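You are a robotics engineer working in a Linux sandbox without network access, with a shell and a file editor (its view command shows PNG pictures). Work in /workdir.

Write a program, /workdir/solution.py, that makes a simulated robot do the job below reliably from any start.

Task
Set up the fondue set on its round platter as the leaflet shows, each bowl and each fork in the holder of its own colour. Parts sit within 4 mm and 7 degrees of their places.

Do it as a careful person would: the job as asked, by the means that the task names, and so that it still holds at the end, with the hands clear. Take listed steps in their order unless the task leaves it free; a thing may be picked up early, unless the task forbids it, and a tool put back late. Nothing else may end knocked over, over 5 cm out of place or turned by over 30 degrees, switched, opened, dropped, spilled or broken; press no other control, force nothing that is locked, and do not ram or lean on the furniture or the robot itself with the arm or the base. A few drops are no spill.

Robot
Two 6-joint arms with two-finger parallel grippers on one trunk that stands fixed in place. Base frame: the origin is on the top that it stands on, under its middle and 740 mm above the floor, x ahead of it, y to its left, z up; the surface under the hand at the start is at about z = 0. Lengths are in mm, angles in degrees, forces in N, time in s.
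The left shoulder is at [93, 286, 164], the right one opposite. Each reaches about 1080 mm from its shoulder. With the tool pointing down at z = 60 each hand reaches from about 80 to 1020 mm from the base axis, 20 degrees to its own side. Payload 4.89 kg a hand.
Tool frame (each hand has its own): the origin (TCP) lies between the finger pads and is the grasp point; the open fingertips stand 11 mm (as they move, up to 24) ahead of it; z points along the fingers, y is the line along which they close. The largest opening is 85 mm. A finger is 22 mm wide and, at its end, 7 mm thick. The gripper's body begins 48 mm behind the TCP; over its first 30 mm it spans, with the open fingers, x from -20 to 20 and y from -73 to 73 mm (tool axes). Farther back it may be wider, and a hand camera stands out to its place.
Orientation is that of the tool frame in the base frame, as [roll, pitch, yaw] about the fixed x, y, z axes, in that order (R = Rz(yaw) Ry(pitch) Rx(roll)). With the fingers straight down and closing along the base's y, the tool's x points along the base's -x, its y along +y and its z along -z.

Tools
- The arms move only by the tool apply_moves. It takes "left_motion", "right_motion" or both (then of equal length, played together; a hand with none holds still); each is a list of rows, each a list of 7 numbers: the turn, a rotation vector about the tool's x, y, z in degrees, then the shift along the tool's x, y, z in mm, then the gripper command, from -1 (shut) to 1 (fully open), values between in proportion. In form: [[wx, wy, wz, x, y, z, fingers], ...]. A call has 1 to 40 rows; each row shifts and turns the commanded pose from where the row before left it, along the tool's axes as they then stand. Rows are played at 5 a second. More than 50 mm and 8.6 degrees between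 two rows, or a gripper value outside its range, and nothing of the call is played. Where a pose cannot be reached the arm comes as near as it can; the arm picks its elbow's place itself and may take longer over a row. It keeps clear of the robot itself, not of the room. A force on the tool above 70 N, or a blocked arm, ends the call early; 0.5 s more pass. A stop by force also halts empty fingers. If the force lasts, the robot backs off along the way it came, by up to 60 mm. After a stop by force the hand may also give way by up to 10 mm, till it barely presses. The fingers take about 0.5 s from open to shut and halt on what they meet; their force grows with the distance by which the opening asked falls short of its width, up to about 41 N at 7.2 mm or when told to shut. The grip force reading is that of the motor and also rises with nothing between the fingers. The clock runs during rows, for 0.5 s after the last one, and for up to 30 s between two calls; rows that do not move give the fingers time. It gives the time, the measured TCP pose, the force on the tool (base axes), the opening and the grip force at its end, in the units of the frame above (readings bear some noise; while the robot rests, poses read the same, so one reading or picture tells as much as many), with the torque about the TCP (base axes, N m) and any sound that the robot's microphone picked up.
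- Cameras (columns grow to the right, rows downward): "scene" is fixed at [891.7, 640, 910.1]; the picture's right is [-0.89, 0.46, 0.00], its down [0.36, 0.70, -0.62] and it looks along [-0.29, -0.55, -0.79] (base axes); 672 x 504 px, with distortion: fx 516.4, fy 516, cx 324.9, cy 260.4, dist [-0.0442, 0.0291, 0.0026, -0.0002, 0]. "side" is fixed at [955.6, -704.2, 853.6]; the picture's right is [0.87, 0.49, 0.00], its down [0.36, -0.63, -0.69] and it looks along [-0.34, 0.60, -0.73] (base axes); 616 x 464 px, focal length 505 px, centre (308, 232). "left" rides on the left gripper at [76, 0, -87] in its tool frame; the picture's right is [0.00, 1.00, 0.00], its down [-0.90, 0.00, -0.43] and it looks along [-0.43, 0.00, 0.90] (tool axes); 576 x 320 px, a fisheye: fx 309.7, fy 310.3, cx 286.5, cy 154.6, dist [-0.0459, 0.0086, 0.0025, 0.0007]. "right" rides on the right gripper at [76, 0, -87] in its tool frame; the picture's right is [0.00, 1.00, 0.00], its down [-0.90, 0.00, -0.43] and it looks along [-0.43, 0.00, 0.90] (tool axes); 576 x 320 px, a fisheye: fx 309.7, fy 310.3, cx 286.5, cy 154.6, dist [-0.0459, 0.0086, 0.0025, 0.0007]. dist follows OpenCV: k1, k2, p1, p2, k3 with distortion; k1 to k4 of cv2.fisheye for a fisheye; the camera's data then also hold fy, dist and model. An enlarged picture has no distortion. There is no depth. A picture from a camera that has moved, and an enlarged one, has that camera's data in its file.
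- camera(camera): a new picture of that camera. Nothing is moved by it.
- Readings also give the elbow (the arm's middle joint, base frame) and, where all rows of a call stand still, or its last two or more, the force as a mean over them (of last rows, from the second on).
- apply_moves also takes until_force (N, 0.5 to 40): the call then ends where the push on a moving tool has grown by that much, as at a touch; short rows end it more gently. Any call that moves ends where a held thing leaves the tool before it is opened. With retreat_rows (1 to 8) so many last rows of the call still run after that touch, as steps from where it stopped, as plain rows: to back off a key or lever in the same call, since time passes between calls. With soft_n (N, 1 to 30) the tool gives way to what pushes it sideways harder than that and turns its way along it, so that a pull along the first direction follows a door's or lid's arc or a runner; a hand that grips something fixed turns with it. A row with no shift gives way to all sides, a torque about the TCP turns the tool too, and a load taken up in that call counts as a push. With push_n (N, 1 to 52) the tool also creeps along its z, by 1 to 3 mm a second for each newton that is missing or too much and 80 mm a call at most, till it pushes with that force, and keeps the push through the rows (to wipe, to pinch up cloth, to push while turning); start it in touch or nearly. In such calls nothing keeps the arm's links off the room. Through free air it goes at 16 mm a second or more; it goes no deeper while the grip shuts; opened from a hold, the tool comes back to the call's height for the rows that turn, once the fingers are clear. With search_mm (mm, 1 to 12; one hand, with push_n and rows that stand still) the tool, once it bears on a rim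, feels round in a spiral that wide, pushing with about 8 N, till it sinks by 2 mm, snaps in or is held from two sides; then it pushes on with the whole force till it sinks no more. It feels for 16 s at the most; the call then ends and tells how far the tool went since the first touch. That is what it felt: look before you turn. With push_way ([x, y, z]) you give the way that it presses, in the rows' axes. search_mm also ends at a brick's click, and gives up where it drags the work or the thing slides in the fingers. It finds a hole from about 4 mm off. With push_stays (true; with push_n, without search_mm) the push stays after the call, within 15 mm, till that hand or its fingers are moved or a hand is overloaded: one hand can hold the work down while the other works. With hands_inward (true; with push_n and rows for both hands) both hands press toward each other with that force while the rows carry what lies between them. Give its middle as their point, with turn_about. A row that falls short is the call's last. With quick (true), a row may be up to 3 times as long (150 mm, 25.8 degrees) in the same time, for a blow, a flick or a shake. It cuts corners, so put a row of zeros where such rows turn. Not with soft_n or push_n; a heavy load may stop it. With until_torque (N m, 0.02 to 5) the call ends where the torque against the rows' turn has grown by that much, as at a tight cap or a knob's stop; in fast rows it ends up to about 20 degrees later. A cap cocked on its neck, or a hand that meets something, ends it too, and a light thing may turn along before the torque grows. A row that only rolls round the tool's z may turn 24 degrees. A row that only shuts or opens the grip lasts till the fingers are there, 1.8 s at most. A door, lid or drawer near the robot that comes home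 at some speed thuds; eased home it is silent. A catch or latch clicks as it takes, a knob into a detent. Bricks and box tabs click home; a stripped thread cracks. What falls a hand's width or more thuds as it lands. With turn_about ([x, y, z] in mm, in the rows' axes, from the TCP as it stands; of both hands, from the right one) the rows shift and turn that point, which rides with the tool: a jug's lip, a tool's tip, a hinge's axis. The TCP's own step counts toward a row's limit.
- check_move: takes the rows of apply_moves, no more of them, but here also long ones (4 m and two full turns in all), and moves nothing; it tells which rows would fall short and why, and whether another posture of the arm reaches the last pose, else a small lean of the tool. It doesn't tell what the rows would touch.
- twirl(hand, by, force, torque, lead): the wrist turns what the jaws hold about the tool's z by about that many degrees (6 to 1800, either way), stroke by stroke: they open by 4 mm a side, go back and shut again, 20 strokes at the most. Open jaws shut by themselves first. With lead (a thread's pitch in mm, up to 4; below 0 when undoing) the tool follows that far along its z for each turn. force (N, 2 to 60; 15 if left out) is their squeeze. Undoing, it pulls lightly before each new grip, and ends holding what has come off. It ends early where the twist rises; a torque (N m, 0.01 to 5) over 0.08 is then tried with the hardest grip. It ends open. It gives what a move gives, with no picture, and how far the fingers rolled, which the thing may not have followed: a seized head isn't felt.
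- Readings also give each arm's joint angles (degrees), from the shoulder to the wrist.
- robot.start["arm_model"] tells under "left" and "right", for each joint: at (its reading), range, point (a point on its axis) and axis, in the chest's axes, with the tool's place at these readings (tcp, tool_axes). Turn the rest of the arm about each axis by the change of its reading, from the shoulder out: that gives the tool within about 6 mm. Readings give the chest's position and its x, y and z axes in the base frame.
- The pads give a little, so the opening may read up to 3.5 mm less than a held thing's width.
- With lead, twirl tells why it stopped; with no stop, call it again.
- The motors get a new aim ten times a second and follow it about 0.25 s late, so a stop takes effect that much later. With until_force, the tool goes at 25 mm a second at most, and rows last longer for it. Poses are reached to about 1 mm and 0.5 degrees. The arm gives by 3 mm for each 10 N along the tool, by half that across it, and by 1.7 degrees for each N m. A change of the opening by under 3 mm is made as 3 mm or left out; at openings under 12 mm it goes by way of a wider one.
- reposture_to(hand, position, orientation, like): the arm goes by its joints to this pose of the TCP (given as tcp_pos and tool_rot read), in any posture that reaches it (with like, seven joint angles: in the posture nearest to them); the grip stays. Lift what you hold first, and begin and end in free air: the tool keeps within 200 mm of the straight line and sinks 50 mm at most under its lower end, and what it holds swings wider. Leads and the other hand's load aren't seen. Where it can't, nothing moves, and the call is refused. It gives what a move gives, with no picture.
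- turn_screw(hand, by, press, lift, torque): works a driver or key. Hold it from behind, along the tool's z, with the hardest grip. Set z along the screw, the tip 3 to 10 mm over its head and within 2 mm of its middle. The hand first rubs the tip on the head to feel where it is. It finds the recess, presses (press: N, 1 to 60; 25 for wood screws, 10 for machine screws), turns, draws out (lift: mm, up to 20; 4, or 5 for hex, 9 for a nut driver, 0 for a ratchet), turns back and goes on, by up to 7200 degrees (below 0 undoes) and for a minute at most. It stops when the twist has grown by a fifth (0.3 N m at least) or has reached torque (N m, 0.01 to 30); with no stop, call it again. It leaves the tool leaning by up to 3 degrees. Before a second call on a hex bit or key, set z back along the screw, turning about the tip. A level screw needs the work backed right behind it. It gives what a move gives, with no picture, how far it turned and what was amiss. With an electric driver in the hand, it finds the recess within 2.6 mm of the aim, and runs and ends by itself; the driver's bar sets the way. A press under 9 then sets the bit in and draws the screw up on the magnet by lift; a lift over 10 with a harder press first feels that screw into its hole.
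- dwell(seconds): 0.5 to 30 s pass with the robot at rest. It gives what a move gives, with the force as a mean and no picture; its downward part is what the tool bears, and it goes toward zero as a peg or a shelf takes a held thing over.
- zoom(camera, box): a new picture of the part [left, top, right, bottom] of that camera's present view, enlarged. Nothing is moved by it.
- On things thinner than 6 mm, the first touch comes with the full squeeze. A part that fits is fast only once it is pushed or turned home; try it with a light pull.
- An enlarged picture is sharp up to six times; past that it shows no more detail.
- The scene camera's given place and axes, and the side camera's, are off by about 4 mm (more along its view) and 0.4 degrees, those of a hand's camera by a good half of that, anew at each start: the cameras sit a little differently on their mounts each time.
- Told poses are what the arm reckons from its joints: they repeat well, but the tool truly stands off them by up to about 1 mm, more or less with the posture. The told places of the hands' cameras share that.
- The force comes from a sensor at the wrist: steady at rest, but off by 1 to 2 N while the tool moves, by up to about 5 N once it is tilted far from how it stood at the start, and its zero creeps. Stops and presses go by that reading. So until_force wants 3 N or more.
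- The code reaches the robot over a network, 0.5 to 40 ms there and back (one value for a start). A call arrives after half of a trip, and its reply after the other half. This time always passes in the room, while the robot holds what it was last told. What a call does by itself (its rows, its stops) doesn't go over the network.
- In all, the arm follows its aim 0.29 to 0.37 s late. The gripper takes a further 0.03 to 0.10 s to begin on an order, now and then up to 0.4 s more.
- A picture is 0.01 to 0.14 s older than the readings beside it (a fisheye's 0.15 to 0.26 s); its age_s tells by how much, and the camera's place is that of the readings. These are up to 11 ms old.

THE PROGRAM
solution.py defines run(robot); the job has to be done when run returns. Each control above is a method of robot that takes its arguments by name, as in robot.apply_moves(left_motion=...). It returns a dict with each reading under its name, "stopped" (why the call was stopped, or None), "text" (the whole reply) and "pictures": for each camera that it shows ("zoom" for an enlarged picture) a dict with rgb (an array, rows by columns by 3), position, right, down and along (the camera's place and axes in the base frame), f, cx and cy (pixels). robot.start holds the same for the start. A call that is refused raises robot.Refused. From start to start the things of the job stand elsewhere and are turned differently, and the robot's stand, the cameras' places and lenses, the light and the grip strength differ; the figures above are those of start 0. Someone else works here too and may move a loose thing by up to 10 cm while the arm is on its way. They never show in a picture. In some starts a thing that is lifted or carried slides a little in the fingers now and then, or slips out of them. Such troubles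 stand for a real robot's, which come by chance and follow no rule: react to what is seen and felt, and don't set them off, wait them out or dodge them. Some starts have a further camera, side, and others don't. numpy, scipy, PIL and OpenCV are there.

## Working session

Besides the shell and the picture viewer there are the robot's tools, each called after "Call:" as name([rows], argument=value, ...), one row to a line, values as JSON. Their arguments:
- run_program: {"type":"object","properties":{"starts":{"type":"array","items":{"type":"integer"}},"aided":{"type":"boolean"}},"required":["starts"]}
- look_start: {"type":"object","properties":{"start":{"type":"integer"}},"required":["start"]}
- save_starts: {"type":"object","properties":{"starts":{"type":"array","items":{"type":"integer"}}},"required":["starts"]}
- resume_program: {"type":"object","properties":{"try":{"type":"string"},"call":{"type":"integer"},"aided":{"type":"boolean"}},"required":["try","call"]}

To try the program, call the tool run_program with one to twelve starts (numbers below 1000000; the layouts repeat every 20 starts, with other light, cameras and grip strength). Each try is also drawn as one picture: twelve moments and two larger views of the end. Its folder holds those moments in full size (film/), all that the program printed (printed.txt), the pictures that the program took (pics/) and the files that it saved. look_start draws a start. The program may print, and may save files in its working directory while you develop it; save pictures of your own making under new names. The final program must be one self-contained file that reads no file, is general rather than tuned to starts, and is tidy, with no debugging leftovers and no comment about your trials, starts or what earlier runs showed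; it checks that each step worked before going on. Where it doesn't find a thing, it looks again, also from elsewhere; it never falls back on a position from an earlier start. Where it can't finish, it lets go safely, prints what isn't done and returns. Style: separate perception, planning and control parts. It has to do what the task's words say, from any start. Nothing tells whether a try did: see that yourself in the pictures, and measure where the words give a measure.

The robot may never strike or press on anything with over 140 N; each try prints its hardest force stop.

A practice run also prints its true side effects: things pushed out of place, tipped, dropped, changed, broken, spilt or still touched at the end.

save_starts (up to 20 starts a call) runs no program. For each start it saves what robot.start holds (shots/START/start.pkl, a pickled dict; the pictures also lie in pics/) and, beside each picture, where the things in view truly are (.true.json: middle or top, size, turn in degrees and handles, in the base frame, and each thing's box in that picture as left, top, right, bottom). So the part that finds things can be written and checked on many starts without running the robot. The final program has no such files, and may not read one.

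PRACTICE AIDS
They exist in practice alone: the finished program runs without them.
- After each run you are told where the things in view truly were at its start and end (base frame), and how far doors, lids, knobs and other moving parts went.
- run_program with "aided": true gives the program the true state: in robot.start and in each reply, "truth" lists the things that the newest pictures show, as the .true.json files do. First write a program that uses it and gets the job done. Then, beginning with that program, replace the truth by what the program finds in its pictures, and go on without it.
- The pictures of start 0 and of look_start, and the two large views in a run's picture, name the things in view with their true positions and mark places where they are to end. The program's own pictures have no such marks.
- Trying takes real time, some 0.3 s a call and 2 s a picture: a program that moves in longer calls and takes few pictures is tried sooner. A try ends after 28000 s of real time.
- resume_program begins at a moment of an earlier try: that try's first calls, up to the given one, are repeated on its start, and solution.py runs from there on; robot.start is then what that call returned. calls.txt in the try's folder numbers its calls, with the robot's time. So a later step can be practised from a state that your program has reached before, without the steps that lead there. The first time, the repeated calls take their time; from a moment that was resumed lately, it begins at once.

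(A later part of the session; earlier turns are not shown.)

```bash
cd /workdir && cat src/6_job.py; cat build.py; cat dev/wrap.py dev/rp.py
```

```text
# =============================================================================
# The job
# =============================================================================

@dataclass(eq=False)
class Part:
    """A part of the set. Its seat is given in the platter's frame, and so is its pose once it is fitted."""
    sort: str
    seat: np.ndarray
    colour: str = ""
    holder: "Part" = None
    pose: np.ndarray = None
    fitted: bool = False
    held: np.ndarray = None

    @property
    def name(self):
        return f"{self.colour} {self.sort}".strip()

    @property
    def kind(self):
        return KINDS[self.sort]

    @property
    def paint(self):
        return [(colour or self.colour, r, z) for colour, r, z in self.kind.paint]

    def raised(self, height):
        """Its pose when lifted: along its own axis if it stands in a hole, else straight up."""
        return self.pose @ shift(z=height) if self.sort in STANDS else shift(z=height) @ self.pose


def parts_list(ring_colours, tube_colours):
    """The parts in the leaflet's order."""
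    cup = Part("cup", shift(z=PLATTER_TOP))
    trivet = Part("trivet", shift(z=104))
    pan = Part("pan", shift(z=108), holder=trivet)
    return ([cup, Part("tin", shift(z=26), holder=cup), Part("crown", shift(z=50), holder=cup)]
            + [Part("leg", at @ shift(z=1)) for at in SOCKET_PLACES] + [trivet]
            + [Part("bowl", at, colour) for at, colour in zip(RING_PLACES, ring_colours)]
            + [pan, Part("guard", shift(z=173), holder=pan)]
            + [Part("fork", at, colour) for at, colour in zip(TUBE_PLACES, tube_colours)])


def holder_colours(views, platter, places, r, z):
    shares = [[painted(views, [(colour, r, z)], platter @ at) for colour in COLOURS] for at in places]
    return [COLOURS[index] for index in linear_sum_assignment(shares, maximize=True)[1]]


STANDS = {"leg": Solid([(0, 0), (11, 0), (11, 12), (0, 12)]), "fork": Solid([(0, 0), (14, 0), (14, 70), (0, 70)])}


class Scene:
    """What is known of the table."""

    def __init__(self):
        self.platter, self.parts, self.fixtures = None, [], [np.zeros((0, 3))]

    def pose_of(self, part):
        return self.platter @ part.pose if part.fitted else part.pose

    def seat_of(self, part):
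        """The part's seat, centred on the part that carries it."""
        offset = part.holder.pose[:2, 3] if part.holder else (0, 0)
        return self.platter @ shift(*offset) @ part.seat

    def assembly(self):
        """The platter with the parts fitted so far, as one model."""
        return PLATTER + [each for part in self.parts if part.fitted and part.sort != "fork"
                          for each in placed(part.kind.model, part.pose)]

    def solids(self, *without):
        known = [(PLATTER, self.platter)] if self.platter is not None else []
        known += [(part.kind.model, self.pose_of(part)) for part in self.parts
                  if part.pose is not None and part not in without]
        return [each for model, pose in known for each in placed(model, pose)]

    def terrain(self, *without):
        return Terrain(np.vstack([carry(at, solid.skin) for solid, at in self.solids(*without)] + self.fixtures))

    def is_vacant(self, place, part):
        """Whether a loose part may stand at this place on the table."""
        taken = [(self.platter, PLATTER_RADIUS)] + [(self.pose_of(other), other.kind.radius) for other in self.parts
                                                    if other.pose is not None and other is not part]
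        return all(norm(place - pose[:2, 3]) > radius + part.kind.radius / 2 for pose, radius in taken)


def surroundings(kind, pose, margin):
    """Points that enclose a part, to aim a picture at."""
    reach = kind.radius * (1.25 if kind.period else 1) + margin
    return carry(pose, np.vstack([revolve(reach, z, reach / 2) for z in (0, kind.height)]))


class Job:
    SURVEY = ((520, 410, 20), (400, 410, 25), (400, 150, 25), (520, 150, 20), (630, 150, 12), (630, 410, 12))

    def __init__(self, robot):
        self.arms = [Arm(robot, side) for side in ("left", "right")]
        self.scene = Scene()

    # ---- getting about

    def park(self, arm):
        if not arm.parked:
            arm.move(shift(z=max(0, 330 - arm.pose[2, 3])) @ arm.pose, rest=0)
            arm.move(camera_at(450, 480 * arm.sign, 470), rest=0)
            arm.parked = True

    def take_turn(self, arm):
        for other in self.arms:
            if other is not arm:
                self.park(other)
        arm.parked = False

    def travel(self, arm, goal, terrain, part=None):
        load = np.zeros((0, 3))
        if part:
            load = carry(part.held, np.vstack([carry(at, solid.skin[::7]) for solid, at in part.kind.model]))
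        arm.move(*route(terrain, arm.limb, arm.pose, goal, max(arm.opening, arm.asked), load))

    def clear_of(self, arm, tool, terrain, opening):
        return shift(z=terrain.lift(arm.limb.points(tool, opening), 14)) @ tool

    # ---- looking round

    def sweep(self, arm):
        """Views from above of the arm's half of the table."""
        self.take_turn(arm)
        arm.move(shift(z=max(0, 330 - arm.pose[2, 3])) @ arm.pose, rest=0)
        views = []
        for x, y, pitch in self.SURVEY:
            arm.move(camera_at(x, y * arm.sign, 470, pitch=pitch))
            views.append(arm.look())
        return views

    def spot(self, overview, part):
        """Looks for a loose part in the overview and notes where it is."""
        scene = self.scene
        fits = find_parts(overview, part.kind, part.paint, lambda place: scene.is_vacant(place, part))
        for found in fits:
            trace("  spot", part.name, pt(found.pose), found.score, found.paint)
            pass
        part.pose = next((found.pose for found in fits if found.score > 0.2 and found.paint > 0.4), None)
        return part.pose is not None

    def survey(self):
        scene, views = self.scene, {}
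        for arm in self.arms:
            views[arm] = self.sweep(arm)
            arm.white = white_of(views[arm])
        everything = [view for arm in self.arms for view in views[arm]]
        scene.platter = find_platter(Overview(everything))
        if scene.platter is None:
            raise Mishap("the platter was not found")
        for arm in self.arms:
            close = self.calibrate(arm)
            for view in views[arm]:
                view.mount, view.white = arm.mount, arm.white
        scene.parts = parts_list(holder_colours(close, scene.platter, RING_PLACES, 27.2, 6),
                                 holder_colours(close, scene.platter, TUBE_PLACES, 8.7, 60))
        leaflet = find_leaflet(everything, scene.platter)
        if leaflet:
            scene.fixtures.append(leaflet_points(leaflet.pose, 1.5))
            for arm in self.arms:
                arm.limb.obstacle = leaflet_points(leaflet.pose, 15)
        overview = Overview(everything)
        for part in sorted(scene.parts, key=lambda part: (part.sort == "cup", -part.kind.radius)):
            if self.spot(overview, part) and part.sort in STANDS:
                stand = STANDS[part.sort]
                scene.fixtures.append(stand.skin + [*carry(part.pose, (0, 0, stand.height / 2))[:2], MAT_TOP])

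    def find(self, part, first):
        """Looks for a part that is not where it was, with one arm and then with the other too."""
        views = []
        for arm in sorted(self.arms, key=lambda arm: arm is not first):
            views += self.sweep(arm)
            if self.spot(Overview(views), part):
                return
        raise Mishap("it was not found")

    def calibrate(self, arm):
        """Finds where the hand's camera really sits, from views of the platter with the hand turned."""
        self.take_turn(arm)
        x, y = self.scene.platter[:2, 3]
        for height in (260, 280):
            views = []
            for tool in [camera_at(x - 40, y, height + 160, pitch=18)] + [
                    shift(x, y, height) @ turn(z=yaw) @ DOWN @ shift(50, aside)
                    for yaw, aside in ((-90, 0), (0, -90), (0, 90), (90, 0))]:
                arm.move(tool)
                views.append(arm.look())
            solved = hand_eye(views, self.scene.platter)
            if solved:
                arm.mount, self.scene.platter = solved
                trace("calibrated", arm.side, pt(solved[0]), pt(solved[1]))
                return views
        raise Mishap(f"the {arm.side} camera could not be calibrated")

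    # ---- one part

    def arm_for(self, part):
        return min(self.arms, key=lambda arm: norm(self.scene.pose_of(part)[:2, 3] - arm.limb.base))

    def plan_grip(self, arm, part):
        scene = self.scene
        grip, cost = choose_grip(scene.terrain(part), scene.terrain(part, part.holder), arm.limb,
                                 part.kind, part.pose, scene.seat_of(part))
        if grip is None:
            raise Mishap("there is no room to take hold of it")
        trace("grip", part.name, pt(part.pose @ grip @ DOWN), cost)
        return grip

    def inspect(self, arm, part, grip):
        """Looks at a loose part from the side and from over its grip; ends hovering there."""
        kind, terrain = part.kind, self.scene.terrain()
        gap = kind.height - kind.tips + 20 + 0.5 * kind.radius
        hover = self.clear_of(arm, part.raised(gap) @ grip, terrain, arm.asked)
        drop = carry(hover, CAMERA_PLACE)[2] - carry(part.pose, (0, 0, kind.height))[2] + 40
        middle = carry(inv(hover), part.pose[:3, 3])[1]
        sides = [self.clear_of(arm, shift(-back, 0, 40) @ hover @ shift(-15, middle + side * 0.45 * drop),
                               terrain, arm.asked) for back, side in product((0, 30, 60), (-1, 1))]
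        aside = min(sides, key=lambda pose: pose[2, 3] + 0.3 * apart(pose, hover)
                    + 0.1 * norm(pose[:2, 3] - arm.limb.base) + 3 * arm.limb.strain(pose))
        views = []
        for tool in (aside, hover):
            self.travel(arm, tool, terrain)
            views.append(arm.look(surroundings(kind, part.pose, 12)))
        pivot, spin = (0, 0, kind.paint[-1][2]), 8 if kind.period else 0
        lean = 20 if kind.radius < 30 and kind.rims else 6
        found = fit(views, kind.model, part.pose, (8, 8, 8, lean, lean, spin), self.scene.solids(part), pivot, count=9000)
        trace("inspect", part.name, pt(found.pose), np.array(found.scores) * 100, painted(views, part.paint, found.pose))
        if tilt(found.pose) < 3 and part.sort != "fork":
            level = shift(*carry(found.pose, pivot)) @ turn(z=heading(found.pose)) @ frame(np.negative(pivot))
            found = fit(views, kind.model, level, (1.5, 1.5, 2, 0, 0, spin / 4), self.scene.solids(part), pivot, count=500)
            trace("  level", pt(found.pose), np.array(found.scores) * 100)
        if len(found.scores) < 2 or min(found.scores) < 0.2:
            raise Lost("it is not where it was seen")
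        return found.pose

    def pick(self, arm, part):
        """Takes the part up and notes its pose in the tool frame."""
        kind = part.kind
        arm.asked = min(WIDEST, kind.width + APPROACH)
        for _ in range(3):
            grip, expected = self.plan_grip(arm, part), part.pose
            part.pose = self.inspect(arm, part, grip)
            change = inv(expected) @ part.pose
            if norm(carry(change, grip[:3, 3]) - grip[:3, 3]) < 7 and tilt(change) < 6:
                break
        tool = part.pose @ grip
        arm.move(part.raised(kind.height - kind.tips + 6 + tilt(part.pose) / 3) @ grip)
        touched = arm.feel(tool, 6, 5)
        trace("at grip", touched, (inv(tool) @ arm.pose)[:3, 3], arm.force)
        if touched and norm(arm.pose[:3, 3] - tool[:3, 3]) > 3:
            raise Lost("the fingers met something on the way down")
        view = arm.look(surroundings(kind, part.pose, 8))
        found = fit([view], kind.model, part.pose, (3, 3, 2, 1, 1, 2 * bool(kind.period)), self.scene.solids(part),
                    (0, 0, kind.tips), count=1000)
        trace("  confirm", pt(inv(part.pose) @ found.pose), found.score, painted([view], part.paint, found.pose))
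        if found.score < 0.22:
            raise Lost("it is no longer between the fingers")
        held = inv(arm.pose) @ part.pose
        arm.set_fingers(kind.width - 12, 4)
        trace("closed", arm.opening, arm.force)
        part.held = shift(y=-(held @ grip)[1, 3]) @ held
        self.check_hold(arm, part)
        rise = kind.depth + 18 if part.sort in STANDS else 20
        arm.move(part.raised(rise) @ inv(held), stride=10)
        trace("lifted", arm.opening, arm.force)
        self.check_hold(arm, part)

    def check_hold(self, arm, part):
        if not arm.holds(part.kind.width):
            raise Lost("the fingers do not hold it")

    def see_held(self, views, part, others=()):
        """Updates the part's pose in the fingers, which it may have slid in."""
        kind, tool, held = part.kind, views[0].tool, part.held
        pivot = carry(inv(held), (0, 0, 12))
        still, slid = (fit(views, kind.model, tool @ held, spread, others, pivot, tool)
                       for spread in ((1.5, 1.5, 1.5, 2 if kind.wall else 0.5, 1, 1.5 * bool(kind.wall)),
                                      (6, 1.5, 14, 4 if kind.wall else 1, 12, 3 * bool(kind.wall))))
        for found in (still, slid):
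            change = inv(tool) @ found.pose @ inv(held)
            trace("  held", change[:3, 3], rotation_vector(change), found.score)
        part.held = inv(tool) @ (slid if slid.score > still.score + 0.04 else still).pose

    def see_platter(self, views, others=()):
        found = fit(views, self.scene.assembly(), self.scene.platter, (6, 6, 3, 0, 0, 3), others)
        trace("  platter", pt(found.pose), np.array(found.scores) * 100)
        if found.score < 0.2:
            raise Mishap("the platter is not where it was seen")
        self.scene.platter = found.pose

    def seat(self, arm, part):
        """Carries the part to its holder and lowers it until it is home."""
        scene, kind = self.scene, part.kind
        spin, cost = choose_spin(scene.terrain(part, part.holder), arm.limb, kind, scene.seat_of(part), part.held)

        def tool(height):
            return shift(z=kind.fall + height) @ scene.seat_of(part) @ turn(z=spin) @ inv(part.held)

        def gap():
            self.check_hold(arm, part)
            trace("    gap", pt(inv(scene.seat_of(part)) @ arm.pose @ part.held), arm.force)
            return (inv(scene.seat_of(part)) @ arm.pose @ part.held)[2, 3] - kind.fall

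        def close_look():
            return arm.look(np.vstack([surroundings(kind, pose, 10)
                                       for pose in (arm.pose @ part.held, scene.seat_of(part))]))

        trace("seat", pt(tool(0) @ DOWN), cost)
        self.travel(arm, tool(kind.depth + HOVER), scene.terrain(part), part)
        for _ in range(4):
            trace("hover", arm.opening, arm.force)
            self.check_hold(arm, part)
            views = [close_look(), arm.look()]
            self.see_held(views, part)
            self.see_platter(views, placed(kind.model, views[0].tool @ part.held))
            arm.move(tool(kind.depth + 4), stride=10)
            trace("above", (inv(tool(kind.depth + 4)) @ arm.pose)[:3, 3], arm.force)
            touched = arm.feel(tool(0 if kind.fall else -4), 5, 1.5 if kind.depth < 20 else 4)
            trace("touch", touched)
            if gap() > SEATED:
                self.see_held([close_look()], part, scene.solids(part))
                if SEATED < gap() < kind.depth + 3:
                    arm.probe(10, 4)
                    trace("probed", arm.reading["text"][:200].replace("\n", " "))
            if gap() <= SEATED:
                part.pose, part.fitted = inv(scene.platter) @ scene.seat_of(part) @ turn(z=spin), True
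                return self.let_go(arm, part)
            arm.move(shift(z=kind.depth + 4) @ arm.pose, tool(kind.depth + HOVER), stride=10)
        raise Mishap("it does not go into its holder")

    def let_go(self, arm, part):
        kind, part.held = part.kind, None
        arm.set_fingers(max(arm.asked, max(arm.opening, kind.width) + RELEASE))
        arm.move(shift(z=kind.height - kind.tips + 25 + 0.5 * kind.radius) @ arm.pose, stride=15)

    def put_back(self, arm, part):
        """Sets a held part down where it was taken from."""
        rise = part.kind.depth + HOVER
        self.travel(arm, shift(z=rise) @ part.pose @ inv(part.held), self.scene.terrain(part), part)
        arm.feel(shift(z=-6) @ part.pose @ inv(part.held), 5, 3)
        self.let_go(arm, part)

    def verify(self, arm, part):
        scene, kind = self.scene, part.kind
        arm.set_fingers(WIDEST)
        views = [arm.look(), arm.look(surroundings(kind, scene.pose_of(part), 14))]
        part.fitted = False
        local, part.pose = part.pose, None
        self.see_platter(views, placed(kind.model, scene.platter @ local))
        pivot, spin = (0, 0, 0 if part.sort == "fork" else kind.paint[-1][2]), 5 if kind.period else 0
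        lean = 8 if part.sort == "fork" else 0
        seated, free = (fit(views[1:], kind.model, scene.platter @ local, spread, scene.solids(), pivot)
                        for spread in ((2.5, 2.5, 1, lean, lean, spin), (6, 6, 9, 12, 12, spin)))
        for found in (seated, free):
            trace("  verify", pt(inv(scene.platter @ local) @ found.pose), found.score, painted(views[1:], part.paint, found.pose))
        part.pose, part.fitted = inv(scene.platter) @ seated.pose, True

    def install(self, part):
        """Tries until the part is seen in its place; tells whether it is."""
        arm = self.arms[0]
        for _ in range(5):
            try:
                if part.pose is None:
                    self.find(part, arm)
                arm = self.arm_for(part)
                self.take_turn(arm)
                self.pick(arm, part)
                self.seat(arm, part)
                self.verify(arm, part)
                return True
            except Mishap as mishap:
                print(f"{part.name}: {mishap}")
                trace("MISHAP", part.name, mishap)
                self.recover(arm, part, isinstance(mishap, Lost))
        return False

    def recover(self, arm, part, lost):
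        """Frees the hand after a mishap."""
        arm.rest()
        if part.held is not None and arm.holds(part.kind.width):
            return self.put_back(arm, part)
        if lost or part.held is not None:
            part.pose = None
        self.let_go(arm, part)

    def run(self):
        self.survey()
        parts = self.scene.parts
        parts[-5:] = sorted(parts[-5:], key=lambda part: self.scene.seat_of(part)[1, 3])
        for part in parts:
            if not self.install(part):
                break
        for arm in self.arms:
            self.park(arm)


def run(robot):
    Job(robot).run()
# build.py [final] [jobfile]: joins src/*.py into solution.py; without "final" keeps trace() lines and adds the recorder
import sys,glob,re
files=sorted(glob.glob('/workdir/src/[1-5]*.py'))+[next((a for a in sys.argv[1:] if a.endswith('.py')),'/workdir/src/6_job.py')]
s=''.join(open(f).read() for f in files)
if 'final' in sys.argv: s=''.join(l for l in s.splitlines(True) if not re.match(r'\s*trace\(',l))
else: s+=open('/workdir/dev/wrap.py').read()
open('/workdir/solution.py','w').write(s); compile(s,'solution.py','exec'); print(len(s.splitlines()),'lines')


# ---- development wrapper (records every call) ----
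import pickle as _pk, traceback as _tb, time as _time
class _Rec:
    def __init__(s, robot):
        s._r = robot; s.start = robot.start; s.Refused = robot.Refused; s._f = open('calls.pkl', 'wb'); s.n = 0; s.t = 0
        s._put('start', {}, robot.start)
    def _put(s, name, kw, rep):
        rep = dict(rep)
        if 'pictures' in rep: rep['pictures'] = {k: dict(v, rgb=cv2.imencode('.png', np.asarray(v['rgb']))[1]) for k, v in rep['pictures'].items()}
        _pk.dump((name, kw, rep), s._f); s._f.flush()
    def __getattr__(s, name):
        def call(**kw):
            rep = getattr(s._r, name)(**kw); s.n += 1; s.t = rep.get('time', s.t); s._put(name, kw, rep); return rep
        return call
_REC = [None]
def trace(*a):
    np.set_printoptions(precision=1, suppress=True, linewidth=200)
    print(f'[{_REC[0].n} t{_REC[0].t:.0f}]', *[round(float(x), 2) if isinstance(x, (float, np.floating)) else x for x in a], file=_LOG, flush=True)
def pt(T): return '(%.1f %.1f %.1f h%.1f t%.1f)' % (*T[:3, 3], heading(T), tilt(T))
_run = run
def run(robot):
    global _LOG
    _LOG = open('trace.txt', 'w')
    _REC[0] = _Rec(robot); t0 = _time.process_time()
    try: _run(_REC[0])
    except Exception: _tb.print_exc(); _tb.print_exc(file=_LOG)
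    print('calls', _REC[0].n, 'sim', _REC[0].t, 'cpu', round(_time.process_time() - t0))
# offline helpers: loads src into this namespace, reads recorded runs, draws overlays
import glob,pickle,sys,time
_fs=sorted(glob.glob('/workdir/src/[1-6]*.py'))
for _f in _fs: exec(compile(open(_f).read(),_f,'exec'))
np.set_printoptions(precision=2,suppress=True,linewidth=200)
def trace(*a): print(*[round(float(x),2) if isinstance(x,(float,np.floating)) else x for x in a])
def pt(T): return '(%.1f %.1f %.1f h%.1f t%.1f)' % (*T[:3, 3], heading(T), tilt(T))
def load(run):
    d=glob.glob(f'/workdir/runs/{run}*')[0] if not run.startswith('/') else run
    f=open(glob.glob(d+'/**/calls.pkl',recursive=True)[0],'rb'); out=[]
    while True:
        try: n,kw,rep=pickle.load(f)
        except Exception: break
        for p in rep.get('pictures',{}).values(): p['rgb']=cv2.imdecode(p['rgb'],1)
        out.append((n,kw,rep))
    return out
class Fake:
    class Refused(Exception): pass
    def __init__(s,calls): s.start=calls[0][2]; s.calls=calls; s.n=0
    def __getattr__(s,name):
        def call(**kw):
            s.n+=1
            if s.n>=len(s.calls) or s.calls[s.n][0]!=name: raise SystemExit(f'diverged at {s.n}')
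            return s.calls[s.n][2]
        return call
def views(calls):
    arms={h:Arm(Fake(calls),h) for h in('left','right')}; V={}
    for i,(n,kw,rep) in enumerate(calls):
        if n=='apply_moves':
            for h in arms:
                if h+'_motion' in kw: arms[h].reading=rep
        if n=='zoom':
            p=rep['pictures']['zoom']; a=arms.get(kw['camera'])
            V[i]=View(p,camera_pose(p)@inv(a.told_mount),a.mount,a.opening) if a else View(p,camera_pose(p),np.eye(4)); V[i].side=kw['camera']
    return V
def draw(v,items=(),tag='',mask=False):
    im=v.rgb.copy()
    if mask: im[v.free<.5]//=2; im[v.free<.5]+=np.uint8([0,0,90])
    for m,T in items:
        o=Outline(v,m,T)
        if len(o.points):
            for u in o.pixels(T[None])[0]: cv2.circle(im,(int(u[0]*16),int(u[1]*16)),14,(0,255,255),-1,cv2.LINE_AA,4)
    cv2.putText(im,str(tag),(3,16),0,.55,(255,255,0),2); return im
def sheet(ims,cols=4,sz=400,out='/workdir/v/a.png'):
    L=[]
    for im in ims:
        k=sz/max(im.shape[:2]); im=cv2.resize(im,None,fx=k,fy=k,interpolation=cv2.INTER_AREA); c=np.zeros((sz,sz,3),np.uint8); c[:im.shape[0],:im.shape[1]]=im[:sz,:sz]; L.append(c)
    while len(L)%cols: L.append(np.zeros_like(L[0]))
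    cv2.imwrite(out,np.vstack([np.hstack(L[i:i+cols]) for i in range(0,len(L),cols)])[...,::-1])
def replay(run,until=None):
    """replays the job on a recording; returns job, views (all looks in order, with .n), calls"""
    C=load(run); rb=Fake(C); job=Job(rb); V={}
    old=Arm.look
    def look(s,*a,**k):
        v=old(s,*a,**k); v.n=rb.n; v.side=s.side; V[rb.n]=v; return v
    Arm.look=look
    try: (getattr(job,until) if until else job.run)()
    except (SystemExit,Exception) as e: print('replay ended:',repr(e))
    Arm.look=old
    return job,V,C
def cal_views(run):
    """views with calibrated mounts and white, without replaying the job"""
    C=load(run); V=views(C); ks=[k for k in V if V[k].side!='scene']; S=[V[k] for k in ks[:12]]
    pl=find_platter(Overview(S,(230,-620),(820,620))); P={}
    for h,a,b in(('left',0,12),('right',6,17)):
        m,P[h]=hand_eye([V[k] for k in ks[b:b+5]],pl); w=white_of(S[a:a+6])
        for v in V.values():
            if v.side==h: v.mount=m; v.white=w
    return V,P,C
```

```bash
cd /workdir && cat dev/j2.py; cat dev/ed.py dev/t.sh dev/truth.py; ls runs; ls dev; free -m; df -h /workdir | tail -1
```

```text
def legs(r):
    T=r.get('truth') or []
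    if isinstance(T,dict): T=T.get('things',[])
    return [([int(x) for x in t['centre']],t['tilt']) for t in T if t['name'].split()[-1] in('leg','platter') and (t['centre'][1]>50 or 'plat' in t['name'])]
def run(robot):
    s=pickle.load(open('/workdir/shots/7/start.pkl','rb')); s.update({k:v for k,v in robot.start.items() if k!='pictures'}); robot.start=s
    arm=Arm(robot,'left'); arm.asked=2; P=arm.pose; arm.look(); R=P[:3,:3]
    at=lambda dx,dy,z: frame((578.5+dx,72.8+dy,z),R)
    for k in range(12):
        arm.move(at(.4*np.sin(2*k),.4*np.cos(2*k),104),stride=10)
        if not arm.feel(at(.4*np.sin(2*k),.4*np.cos(2*k),94.5),4,1.5): break
    trace('in after',k,arm.pose[:3,3],legs(arm.reading))
    def load():
        r=arm.reading; return np.array(r.get('left_mean force',r['left_force'])),arm._read('moment')*10
    def cycle(z,dx,dy,soft=0):
        arm.move(at(0,0,z),stride=3); arm.move(at(dx,dy,z),stride=1,rest=4)
        trace('z',z,dx,dy,arm.pose[:3,3],*load(),legs(arm.reading))
        if soft:
            arm._play([np.zeros(6)]*10,soft_n=1); arm.rest(4); trace('    soft',arm.pose[:3,3],rotation_vector(inv(P)@arm.pose),*load(),legs(arm.reading))
        arm.set_fingers(22,4); trace('    open',*load(),legs(arm.reading))
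        if abs(legs(arm.reading)[0][0][1]-14)>2: raise SystemExit
        arm.move(at(0,0,90.3),stride=3); arm.set_fingers(2,4)
    for dx,dy in ((0,0),(.5,0),(0,.5),(-.5,0),(0,-.5),(1,0),(-1,0),(2,0),(-2,0)): cycle(94.5,dx,dy)
    for dx,dy in ((0,2),(0,-2),(0,3)): cycle(94.5,dx,dy,1)
    for dx,dy in ((0,1),(0,-1),(0,-2),(0,2)): cycle(94.5,dx,dy)
import pickle
def sub(f,*pairs):
    import glob
    f=glob.glob(f'/workdir/src/{f}_*.py')[0]; s=open(f).read()
    for a,b in zip(pairs[::2],pairs[1::2]):
        assert s.count(a)==1,(s.count(a),a); s=s.replace(a,b)
    open(f,'w').write(s)
def between(f,a,b,new):
    import glob
    f=glob.glob(f'/workdir/src/{f}_*.py')[0]; s=open(f).read(); assert s.count(a)==1,(s.count(a),a); i=s.index(a); j=s.index(b,i) if b else len(s)
    open(f,'w').write(s[:i]+new+s[j:])
#!/bin/bash
# t.sh run [from-call]
cat /workdir/runs/$1*/trace.txt | sed 's/^\[\([0-9]*\) t[0-9]*\]/\1/' | awk -v a=${2:-0} -v b=${3:-99999} '($1+0>=a && $1+0<=b) || $1+0==0' | cut -c1-${W:-140}
# truth.py run [from] [to] : prints every change of the true state in an aided recording
import sys; exec(open('/workdir/dev/rp.py').read())
C=load(sys.argv[1]); a=int(sys.argv[2]) if len(sys.argv)>2 else 0; b=int(sys.argv[3]) if len(sys.argv)>3 else 9999
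last=set()
for i,(n,kw,r) in enumerate(C):
    T=r.get('truth') or []
    if isinstance(T,dict): T=T.get('things',[])
    now={(t['name'].split()[-1],tuple(int(x) for x in t['centre']),int(t['tilt'])) for t in T}
    new=[t for t in sorted(now) if not any(t[0]==u[0] and norm(np.subtract(t[1],u[1]))<1.5 and abs(t[2]-u[2])<2 for u in last)]
    if new and a<=i<=b: print(i,'; '.join(f'{t[0]} {t[1]} t{t[2]}' for t in new))
    last|=now
002_start0
003_start0
004_start0
005_start0
006_start0
007_start0
008_start12
008_start3
008_start6
008_start9
009_start12
009_start3
009_start9
010_start0
011_start0
012_start0
013_start0
013_start3
014_start0
014_start11
014_start12
014_start3
014_start7
014_start9
015_start7
016_start7
017_start7
018_start7
cal0.pkl
cal9.pkl
cal_left.pkl
cal_right.pkl
core.py
e1.py
e2.py
e3.py
e4.py
e5.py
ed.py
j1.py
j2.py
leafv.pkl
m1.py
m2.py
m3.py
m4.py
m5.py
m6.py
mlog.py
rp.py
t.sh
truth.py
wrap.py
xlib.py
               total        used        free      shared  buff/cache   available
Mem:            3984         337        3640          13         227        3647
Swap:              0           0           0
/dev/vda        252G  2.4G   79G   3% /
```

View /workdir/start0/pics/000_scene.png

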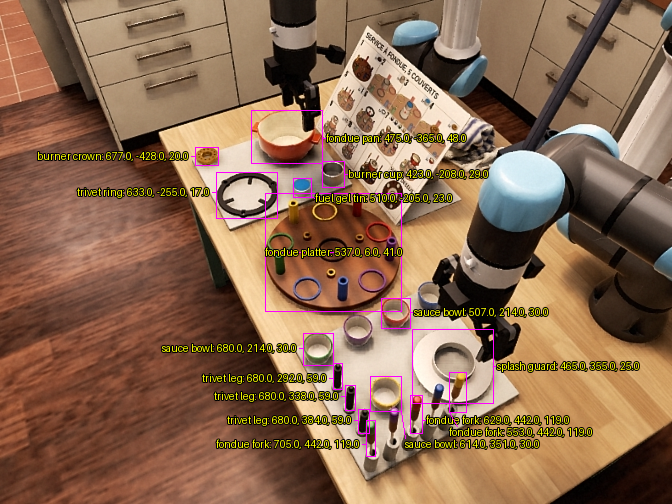

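```bash
cd /workdir && for r in 015 016 017 018; do echo == $r; W=230 dev/t.sh $r | head -40; done; ls runs/018_start7 runs/018_start7/*
```

```text
== 015
== 016
3 0 0 [578.9  72.7 103.8] [578.9  72.7  90.3] True [-0.2  0.9 -0.3] [-1.5  0.1  0. ] [([545, 14, 41], 0), ([579, 74, 69], 0)]
6 -1 0 [578.5  73.9 104. ] [578.6  73.   99.1] True [ 0.2 -0.1 -1.3] [-1.2  0.1  0.1] [([545, 14, 41], 0), ([578, 74, 78], 0)]
9 1 0 [579.5  73.3 104.8] [579.4  72.5  99. ] True [-0.1  0.1 -1.6] [-2.2  0.7  0.1] [([545, 14, 41], 0), ([579, 74, 77], 0)]
12 -2 0 [577.   73.5 103.1] [577.   73.3 100.8] True [ 1.5  0.2 -0.2] [-0.9  0.5  0. ] [([545, 14, 41], 0), ([577, 74, 79], 1)]
15 2 0 [581.2  74.2 103.8] [581.6  73.6 101.4] True [0.4 0.5 0.2] [-0.5  0.7  0. ] [([545, 14, 41], 0), ([581, 75, 80], 0)]
18 0 -1 [579.7  72.2 103.9] [579.2  72.2  99.6] True [-0.2  0.2 -1.4] [-0.5 -0.4  0. ] [([545, 14, 41], 0), ([579, 73, 78], 0)]
21 -1 -1 [578.   73.1 104. ] [578.7  72.5  90.4] True [1.2 1.  0.2] [-1.6  1.5  0.2] [([545, 14, 41], 0), ([578, 74, 69], 0)]
24 1 -1 [579.8  71.9 103.7] [579.5  72.2  99.3] True [-0.3  1.6 -0.1] [-1.1  1.3  0.1] [([545, 14, 41], 0), ([579, 73, 78], 0)]
27 -2 -1 [577.5  72.6 103.9] [578.   72.3  90.5] True [1.1 0.7 0.4] [-0.8  0.7  0.1] [([545, 14, 41], 0), ([578, 73, 69], 0)]
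30 2 -1 [581.2  72.5 104. ] [580.7  72.3  99.9] True [-0.6  0.7 -1. ] [-0.9  1.3  0.1] [([545, 14, 41], 0), ([580, 74, 79], 0)]
33 0 1 [578.7  74.3 104.2] [578.9  73.8  99.4] True [ 0.3  0.7 -1.5] [-1.1  0.2 -0.1] [([545, 14, 41], 0), ([578, 75, 78], 1)]
36 -1 1 [578.3  74.7 104. ] [578.7  73.5  90.5] True [0.5 0.3 0. ] [-1.2  0.5  0.2] [([545, 14, 41], 0), ([578, 75, 69], 2)]
39 1 1 [579.4  74.9 103.6] [579.   74.2  98.8] True [-0.2  0.4 -1.8] [-1.1  0.6  0. ] [([545, 14, 41], 0), ([579, 75, 78], 2)]
42 -2 1 [576.8  73.9 103.8] [577.6  74.2  90.6] True [0.8 0.8 0.5] [-1.7  0.4  0.1] [([545, 14, 41], 0), ([577, 75, 69], 3)]
45 2 1 [580.3  74.4 104. ] [580.5  74.5 101. ] True [-0.8  0.2  0.4] [-0.9 -0.2  0.1] [([545, 14, 41], 0), ([580, 76, 80], 3)]
48 0 -2 [579.2  70.8 103.6] [579.   71.7 101.1] True [0.5 0.2 0.2] [-1.1  0.8  0. ] [([545, 14, 41], 0), ([579, 73, 80], 3)]
51 -1 -2 [578.   71.5 104.2] [578.8  71.3 101. ] True [0.2 0.7 0.1] [-1.4 -0.2  0. ] [([545, 14, 41], 0), ([578, 72, 80], 3)]
54 1 -2 [579.6  71.8 104.5] [579.9  71.6 101.2] True [0.5 0.4 0.5] [-0.9  0.3  0. ] [([545, 14, 41], 0), ([580, 73, 80], 3)]
57 0 2 [578.9  74.8 104.1] [578.6  74.6  90.3] True [ 0.4 -0.1  0. ] [-1.3  1.3  0.2] [([545, 14, 41], 0), ([578, 76, 69], 3)]
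60 -1 2 [577.8  75.1 103.9] [578.4  74.8  90.3] True [0.2 0.  1. ] [-1.6  0.1  0. ] [([545, 14, 41], 0), ([578, 76, 69], 3)]
63 1 2 [580.2  74.9 104.2] [579.8  74.9 100.1] True [-0.2  0.9 -0.5] [-1.7  1.5  0. ] [([545, 14, 41], 0), ([579, 76, 79], 3)]
== 017
5 in after 1 [578.8  72.7  93.8] [([545, 14, 41], 0), ([578, 74, 72], 0)]
7 z 94.5 0 0 [578.8  72.6  94.1] [ 0.2  0.5 -1.1] [-0.8  0.3  0.1] [([545, 14, 41], 0), ([578, 74, 73], 0)]
8     open [([545, 14, 41], 0), ([578, 74, 69], 0)]
12 z 94.5 0 2 [578.3  73.6  94.5] [ 1.5 -2.2 -0.7] [-2.7 -0.3 -0.1] [([545, 14, 41], 0), ([578, 74, 73], 1)]
13     open [([539, 20, 41], 0), ([574, 79, 69], 2)]
== 018
5 in after 1 [578.9  72.4  94.4] [([545, 14, 41], 0), ([579, 74, 73], 0)]
7 z 94.5 0 0 [578.7  72.5  94.3] [ 0.7 -0.1 -1.3] [-1.6  0.2  0.1] [([545, 14, 41], 0), ([578, 74, 73], 0)]
8     open [ 0.4  0.7 -0.5] [-1.4  0.8  0.1] [([538, 13, 41], 0), ([457, 67, 29], 90), ([540, 131, 29], 90)]
12 z 94.5 0.5 0 [579.1  72.7  94.3] [ 0.6  0.6 -0.7] [-0.8  0.7 -0.1] [([538, 13, 41], 0), ([457, 67, 29], 90), ([540, 131, 29], 90)]
13     open [ 0.5  0.6 -0.7] [-0.9  1.3 -0.1] [([538, 13, 41], 0), ([457, 67, 29], 90), ([540, 131, 29], 90)]
17 z 94.5 0 0.5 [577.9  73.3  95.1] [ 0.7  1.  -0.5] [-1.1  0.7 -0.1] [([538, 13, 41], 0), ([457, 67, 29], 90), ([540, 131, 29], 90)]
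18     open [ 0.7  1.  -0.5] [-1.3  1.3 -0.1] [([538, 13, 41], 0), ([457, 67, 29], 90), ([540, 131, 29], 90)]
22 z 94.5 -0.5 0 [578.1  73.3  94.8] [ 0.4  0.7 -0.3] [-1.  -0.1 -0.1] [([538, 13, 41], 0), ([457, 67, 29], 90), ([540, 131, 29], 90)]
23     open [ 0.4  0.6 -0.3] [-1.   0.1 -0.1] [([538, 13, 41], 0), ([457, 67, 29], 90), ([540, 131, 29], 90)]
27 z 94.5 0 -0.5 [578.1  72.2  94.5] [ 0.4  0.2 -0.8] [-0.4  0.5  0. ] [([538, 13, 41], 0), ([457, 67, 29], 90), ([540, 131, 29], 90)]
28     open [ 0.4  0.3 -0.8] [-0.2  0.5 -0.1] [([538, 13, 41], 0), ([457, 67, 29], 90), ([540, 131, 29], 90)]
32 z 94.5 1 0 [579.2  73.6  94.2] [ 0.5  0.9 -0.4] [-1.2  0.3 -0.1] [([538, 13, 41], 0), ([457, 67, 29], 90), ([540, 131, 29], 90)]
33     open [ 0.5  0.9 -0.4] [-1.1  0.9  0. ] [([538, 13, 41], 0), ([457, 67, 29], 90), ([540, 131, 29], 90)]
37 z 94.5 -1 0 [577.2  72.7  95. ] [ 0.2  0.7 -0.7] [-1.   0.  -0.2] [([538, 13, 41], 0), ([457, 67, 29], 90), ([540, 131, 29], 90)]
38     open [ 0.2  0.6 -0.7] [-1.2  0.4 -0.2] [([538, 13, 41], 0), ([457, 67, 29], 90), ([540, 131, 29], 90)]
42 z 94.5 2 0 [580.4  72.7  94.6] [-0.1  0.6 -0.2] [-1.2 -0.3  0. ] [([538, 13, 41], 0), ([457, 67, 29], 90), ([540, 131, 29], 90)]
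43     open [-0.1  0.5 -0.3] [-1.  -0.2  0. ] [([538, 13, 41], 0), ([457, 67, 29], 90), ([540, 131, 29], 90)]
47 z 94.5 -2 0 [576.2  72.7  95.3] [ 0.2  0.1 -0.4] [-0.1  0.2 -0.1] [([538, 13, 41], 0), ([457, 67, 29], 90), ([540, 131, 29], 90)]
48     open [ 0.2  0.1 -0.4] [ 0.   0.2 -0.1] [([538, 13, 41], 0), ([457, 67, 29], 90), ([540, 131, 29], 90)]
52 z 94.5 0 2 [579.   74.8  94.4] [ 0.3  1.  -0.3] [-1.8  1.1  0. ] [([538, 13, 41], 0), ([457, 67, 29], 90), ([540, 131, 29], 90)]
54     soft [579.   74.8  94.4] [-0.  0.  0.] [ 0.2  1.  -0.3] [-1.9  0.  -0.1] [([538, 13, 41], 0), ([457, 67, 29], 90), ([540, 131, 29], 90)]
55     open [ 0.2  1.  -0.3] [-1.6  0.6  0. ] [([538, 13, 41], 0), ([457, 67, 29], 90), ([540, 131, 29], 90)]
59 z 94.5 0 -2 [578.8  71.4  94.1] [ 0.3  0.5 -0.9] [-0.9  0.3 -0.1] [([538, 13, 41], 0), ([457, 67, 29], 90), ([540, 131, 29], 90)]
61     soft [578.8  71.4  94.1] [-0.  0.  0.] [ 0.4  0.5 -0.9] [-0.9  0.9 -0.1] [([538, 13, 41], 0), ([457, 67, 29], 90), ([540, 131, 29], 90)]
62     open [ 0.3  0.5 -0.9] [-0.9  0.1 -0.1] [([538, 13, 41], 0), ([457, 67, 29], 90), ([540, 131, 29], 90)]
66 z 94.5 0 3 [578.7  74.9  94.7] [ 0.2  0.8 -0.6] [-1.1  0.3 -0.1] [([538, 13, 41], 0), ([457, 67, 29], 90), ([540, 131, 29], 90)]
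68     soft [578.7  74.9  94.8] [-0.  0.  0.] [ 0.1  0.7 -0.7] [-0.9  0.  -0.1] [([538, 13, 41], 0), ([457, 67, 29], 90), ([540, 131, 29], 90)]
69     open [ 0.1  0.7 -0.6] [-1.1 -0.1 -0.2] [([538, 13, 41], 0), ([457, 67, 29], 90), ([540, 131, 29], 90)]
73 z 94.5 0 1 [578.3  74.2  94.7] [ 0.4  0.8 -0.8] [-1.4  0.5 -0.1] [([538, 13, 41], 0), ([457, 67, 29], 90), ([540, 131, 29], 90)]
74     open [ 0.4  0.8 -0.8] [-1.2  0.8 -0.1] [([538, 13, 41], 0), ([457, 67, 29], 90), ([540, 131, 29], 90)]
78 z 94.5 0 -1 [578.8  72.1  94.4] [ 0.3  0.7 -0.3] [-1.   0.7 -0.1] [([538, 13, 41], 0), ([457, 67, 29], 90), ([540, 131, 29], 90)]
79     open [ 0.3  0.6 -0.3] [-1.   0.3  0. ] [([538, 13, 41], 0), ([457, 67, 29], 90), ([540, 131, 29], 90)]
83 z 94.5 0 -2 [578.1  70.9  94.2] [ 0.3  0.9 -1.2] [-1.   0.7 -0.1] [([538, 13, 41], 0), ([457, 67, 29], 90), ([540, 131, 29], 90)]
84     open [ 0.4  1.  -1.2] [-1.6  0.6 -0.1] [([538, 13, 41], 0), ([457, 67, 29], 90), ([540, 131, 29], 90)]
88 z 94.5 0 2 [578.2  74.   94.6] [ 0.1  1.  -0.3] [-1.3 -0.2 -0.1] [([538, 13, 41], 0), ([457, 67, 29], 90), ([540, 131, 29], 90)]
89     open [ 0.   1.  -0.2] [-1.8 -0.5 -0.1] [([538, 13, 41], 0), ([457, 67, 29], 90), ([540, 131, 29], 90)]
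runs/018_start7/calls.pkl
runs/018_start7/calls.txt
runs/018_start7/film.png
runs/018_start7/printed.txt
runs/018_start7/solution.py
runs/018_start7/trace.txt

runs/018_start7:
calls.pkl
calls.txt
film
film.png
pics
printed.txt
solution.py
trace.txt

runs/018_start7/film:
00_311s.png
01_328s.png
02_328s.png
03_347s.png
04_365s.png
05_386s.png
06_386s.png
07_407s.png
08_429s.png
09_453s.png
10_453s.png
11_456s.png

runs/018_start7/pics:
202_zoom.json
202_zoom.pngcat: '/workdir/runs/015*/trace.txt': No such file or directory
```

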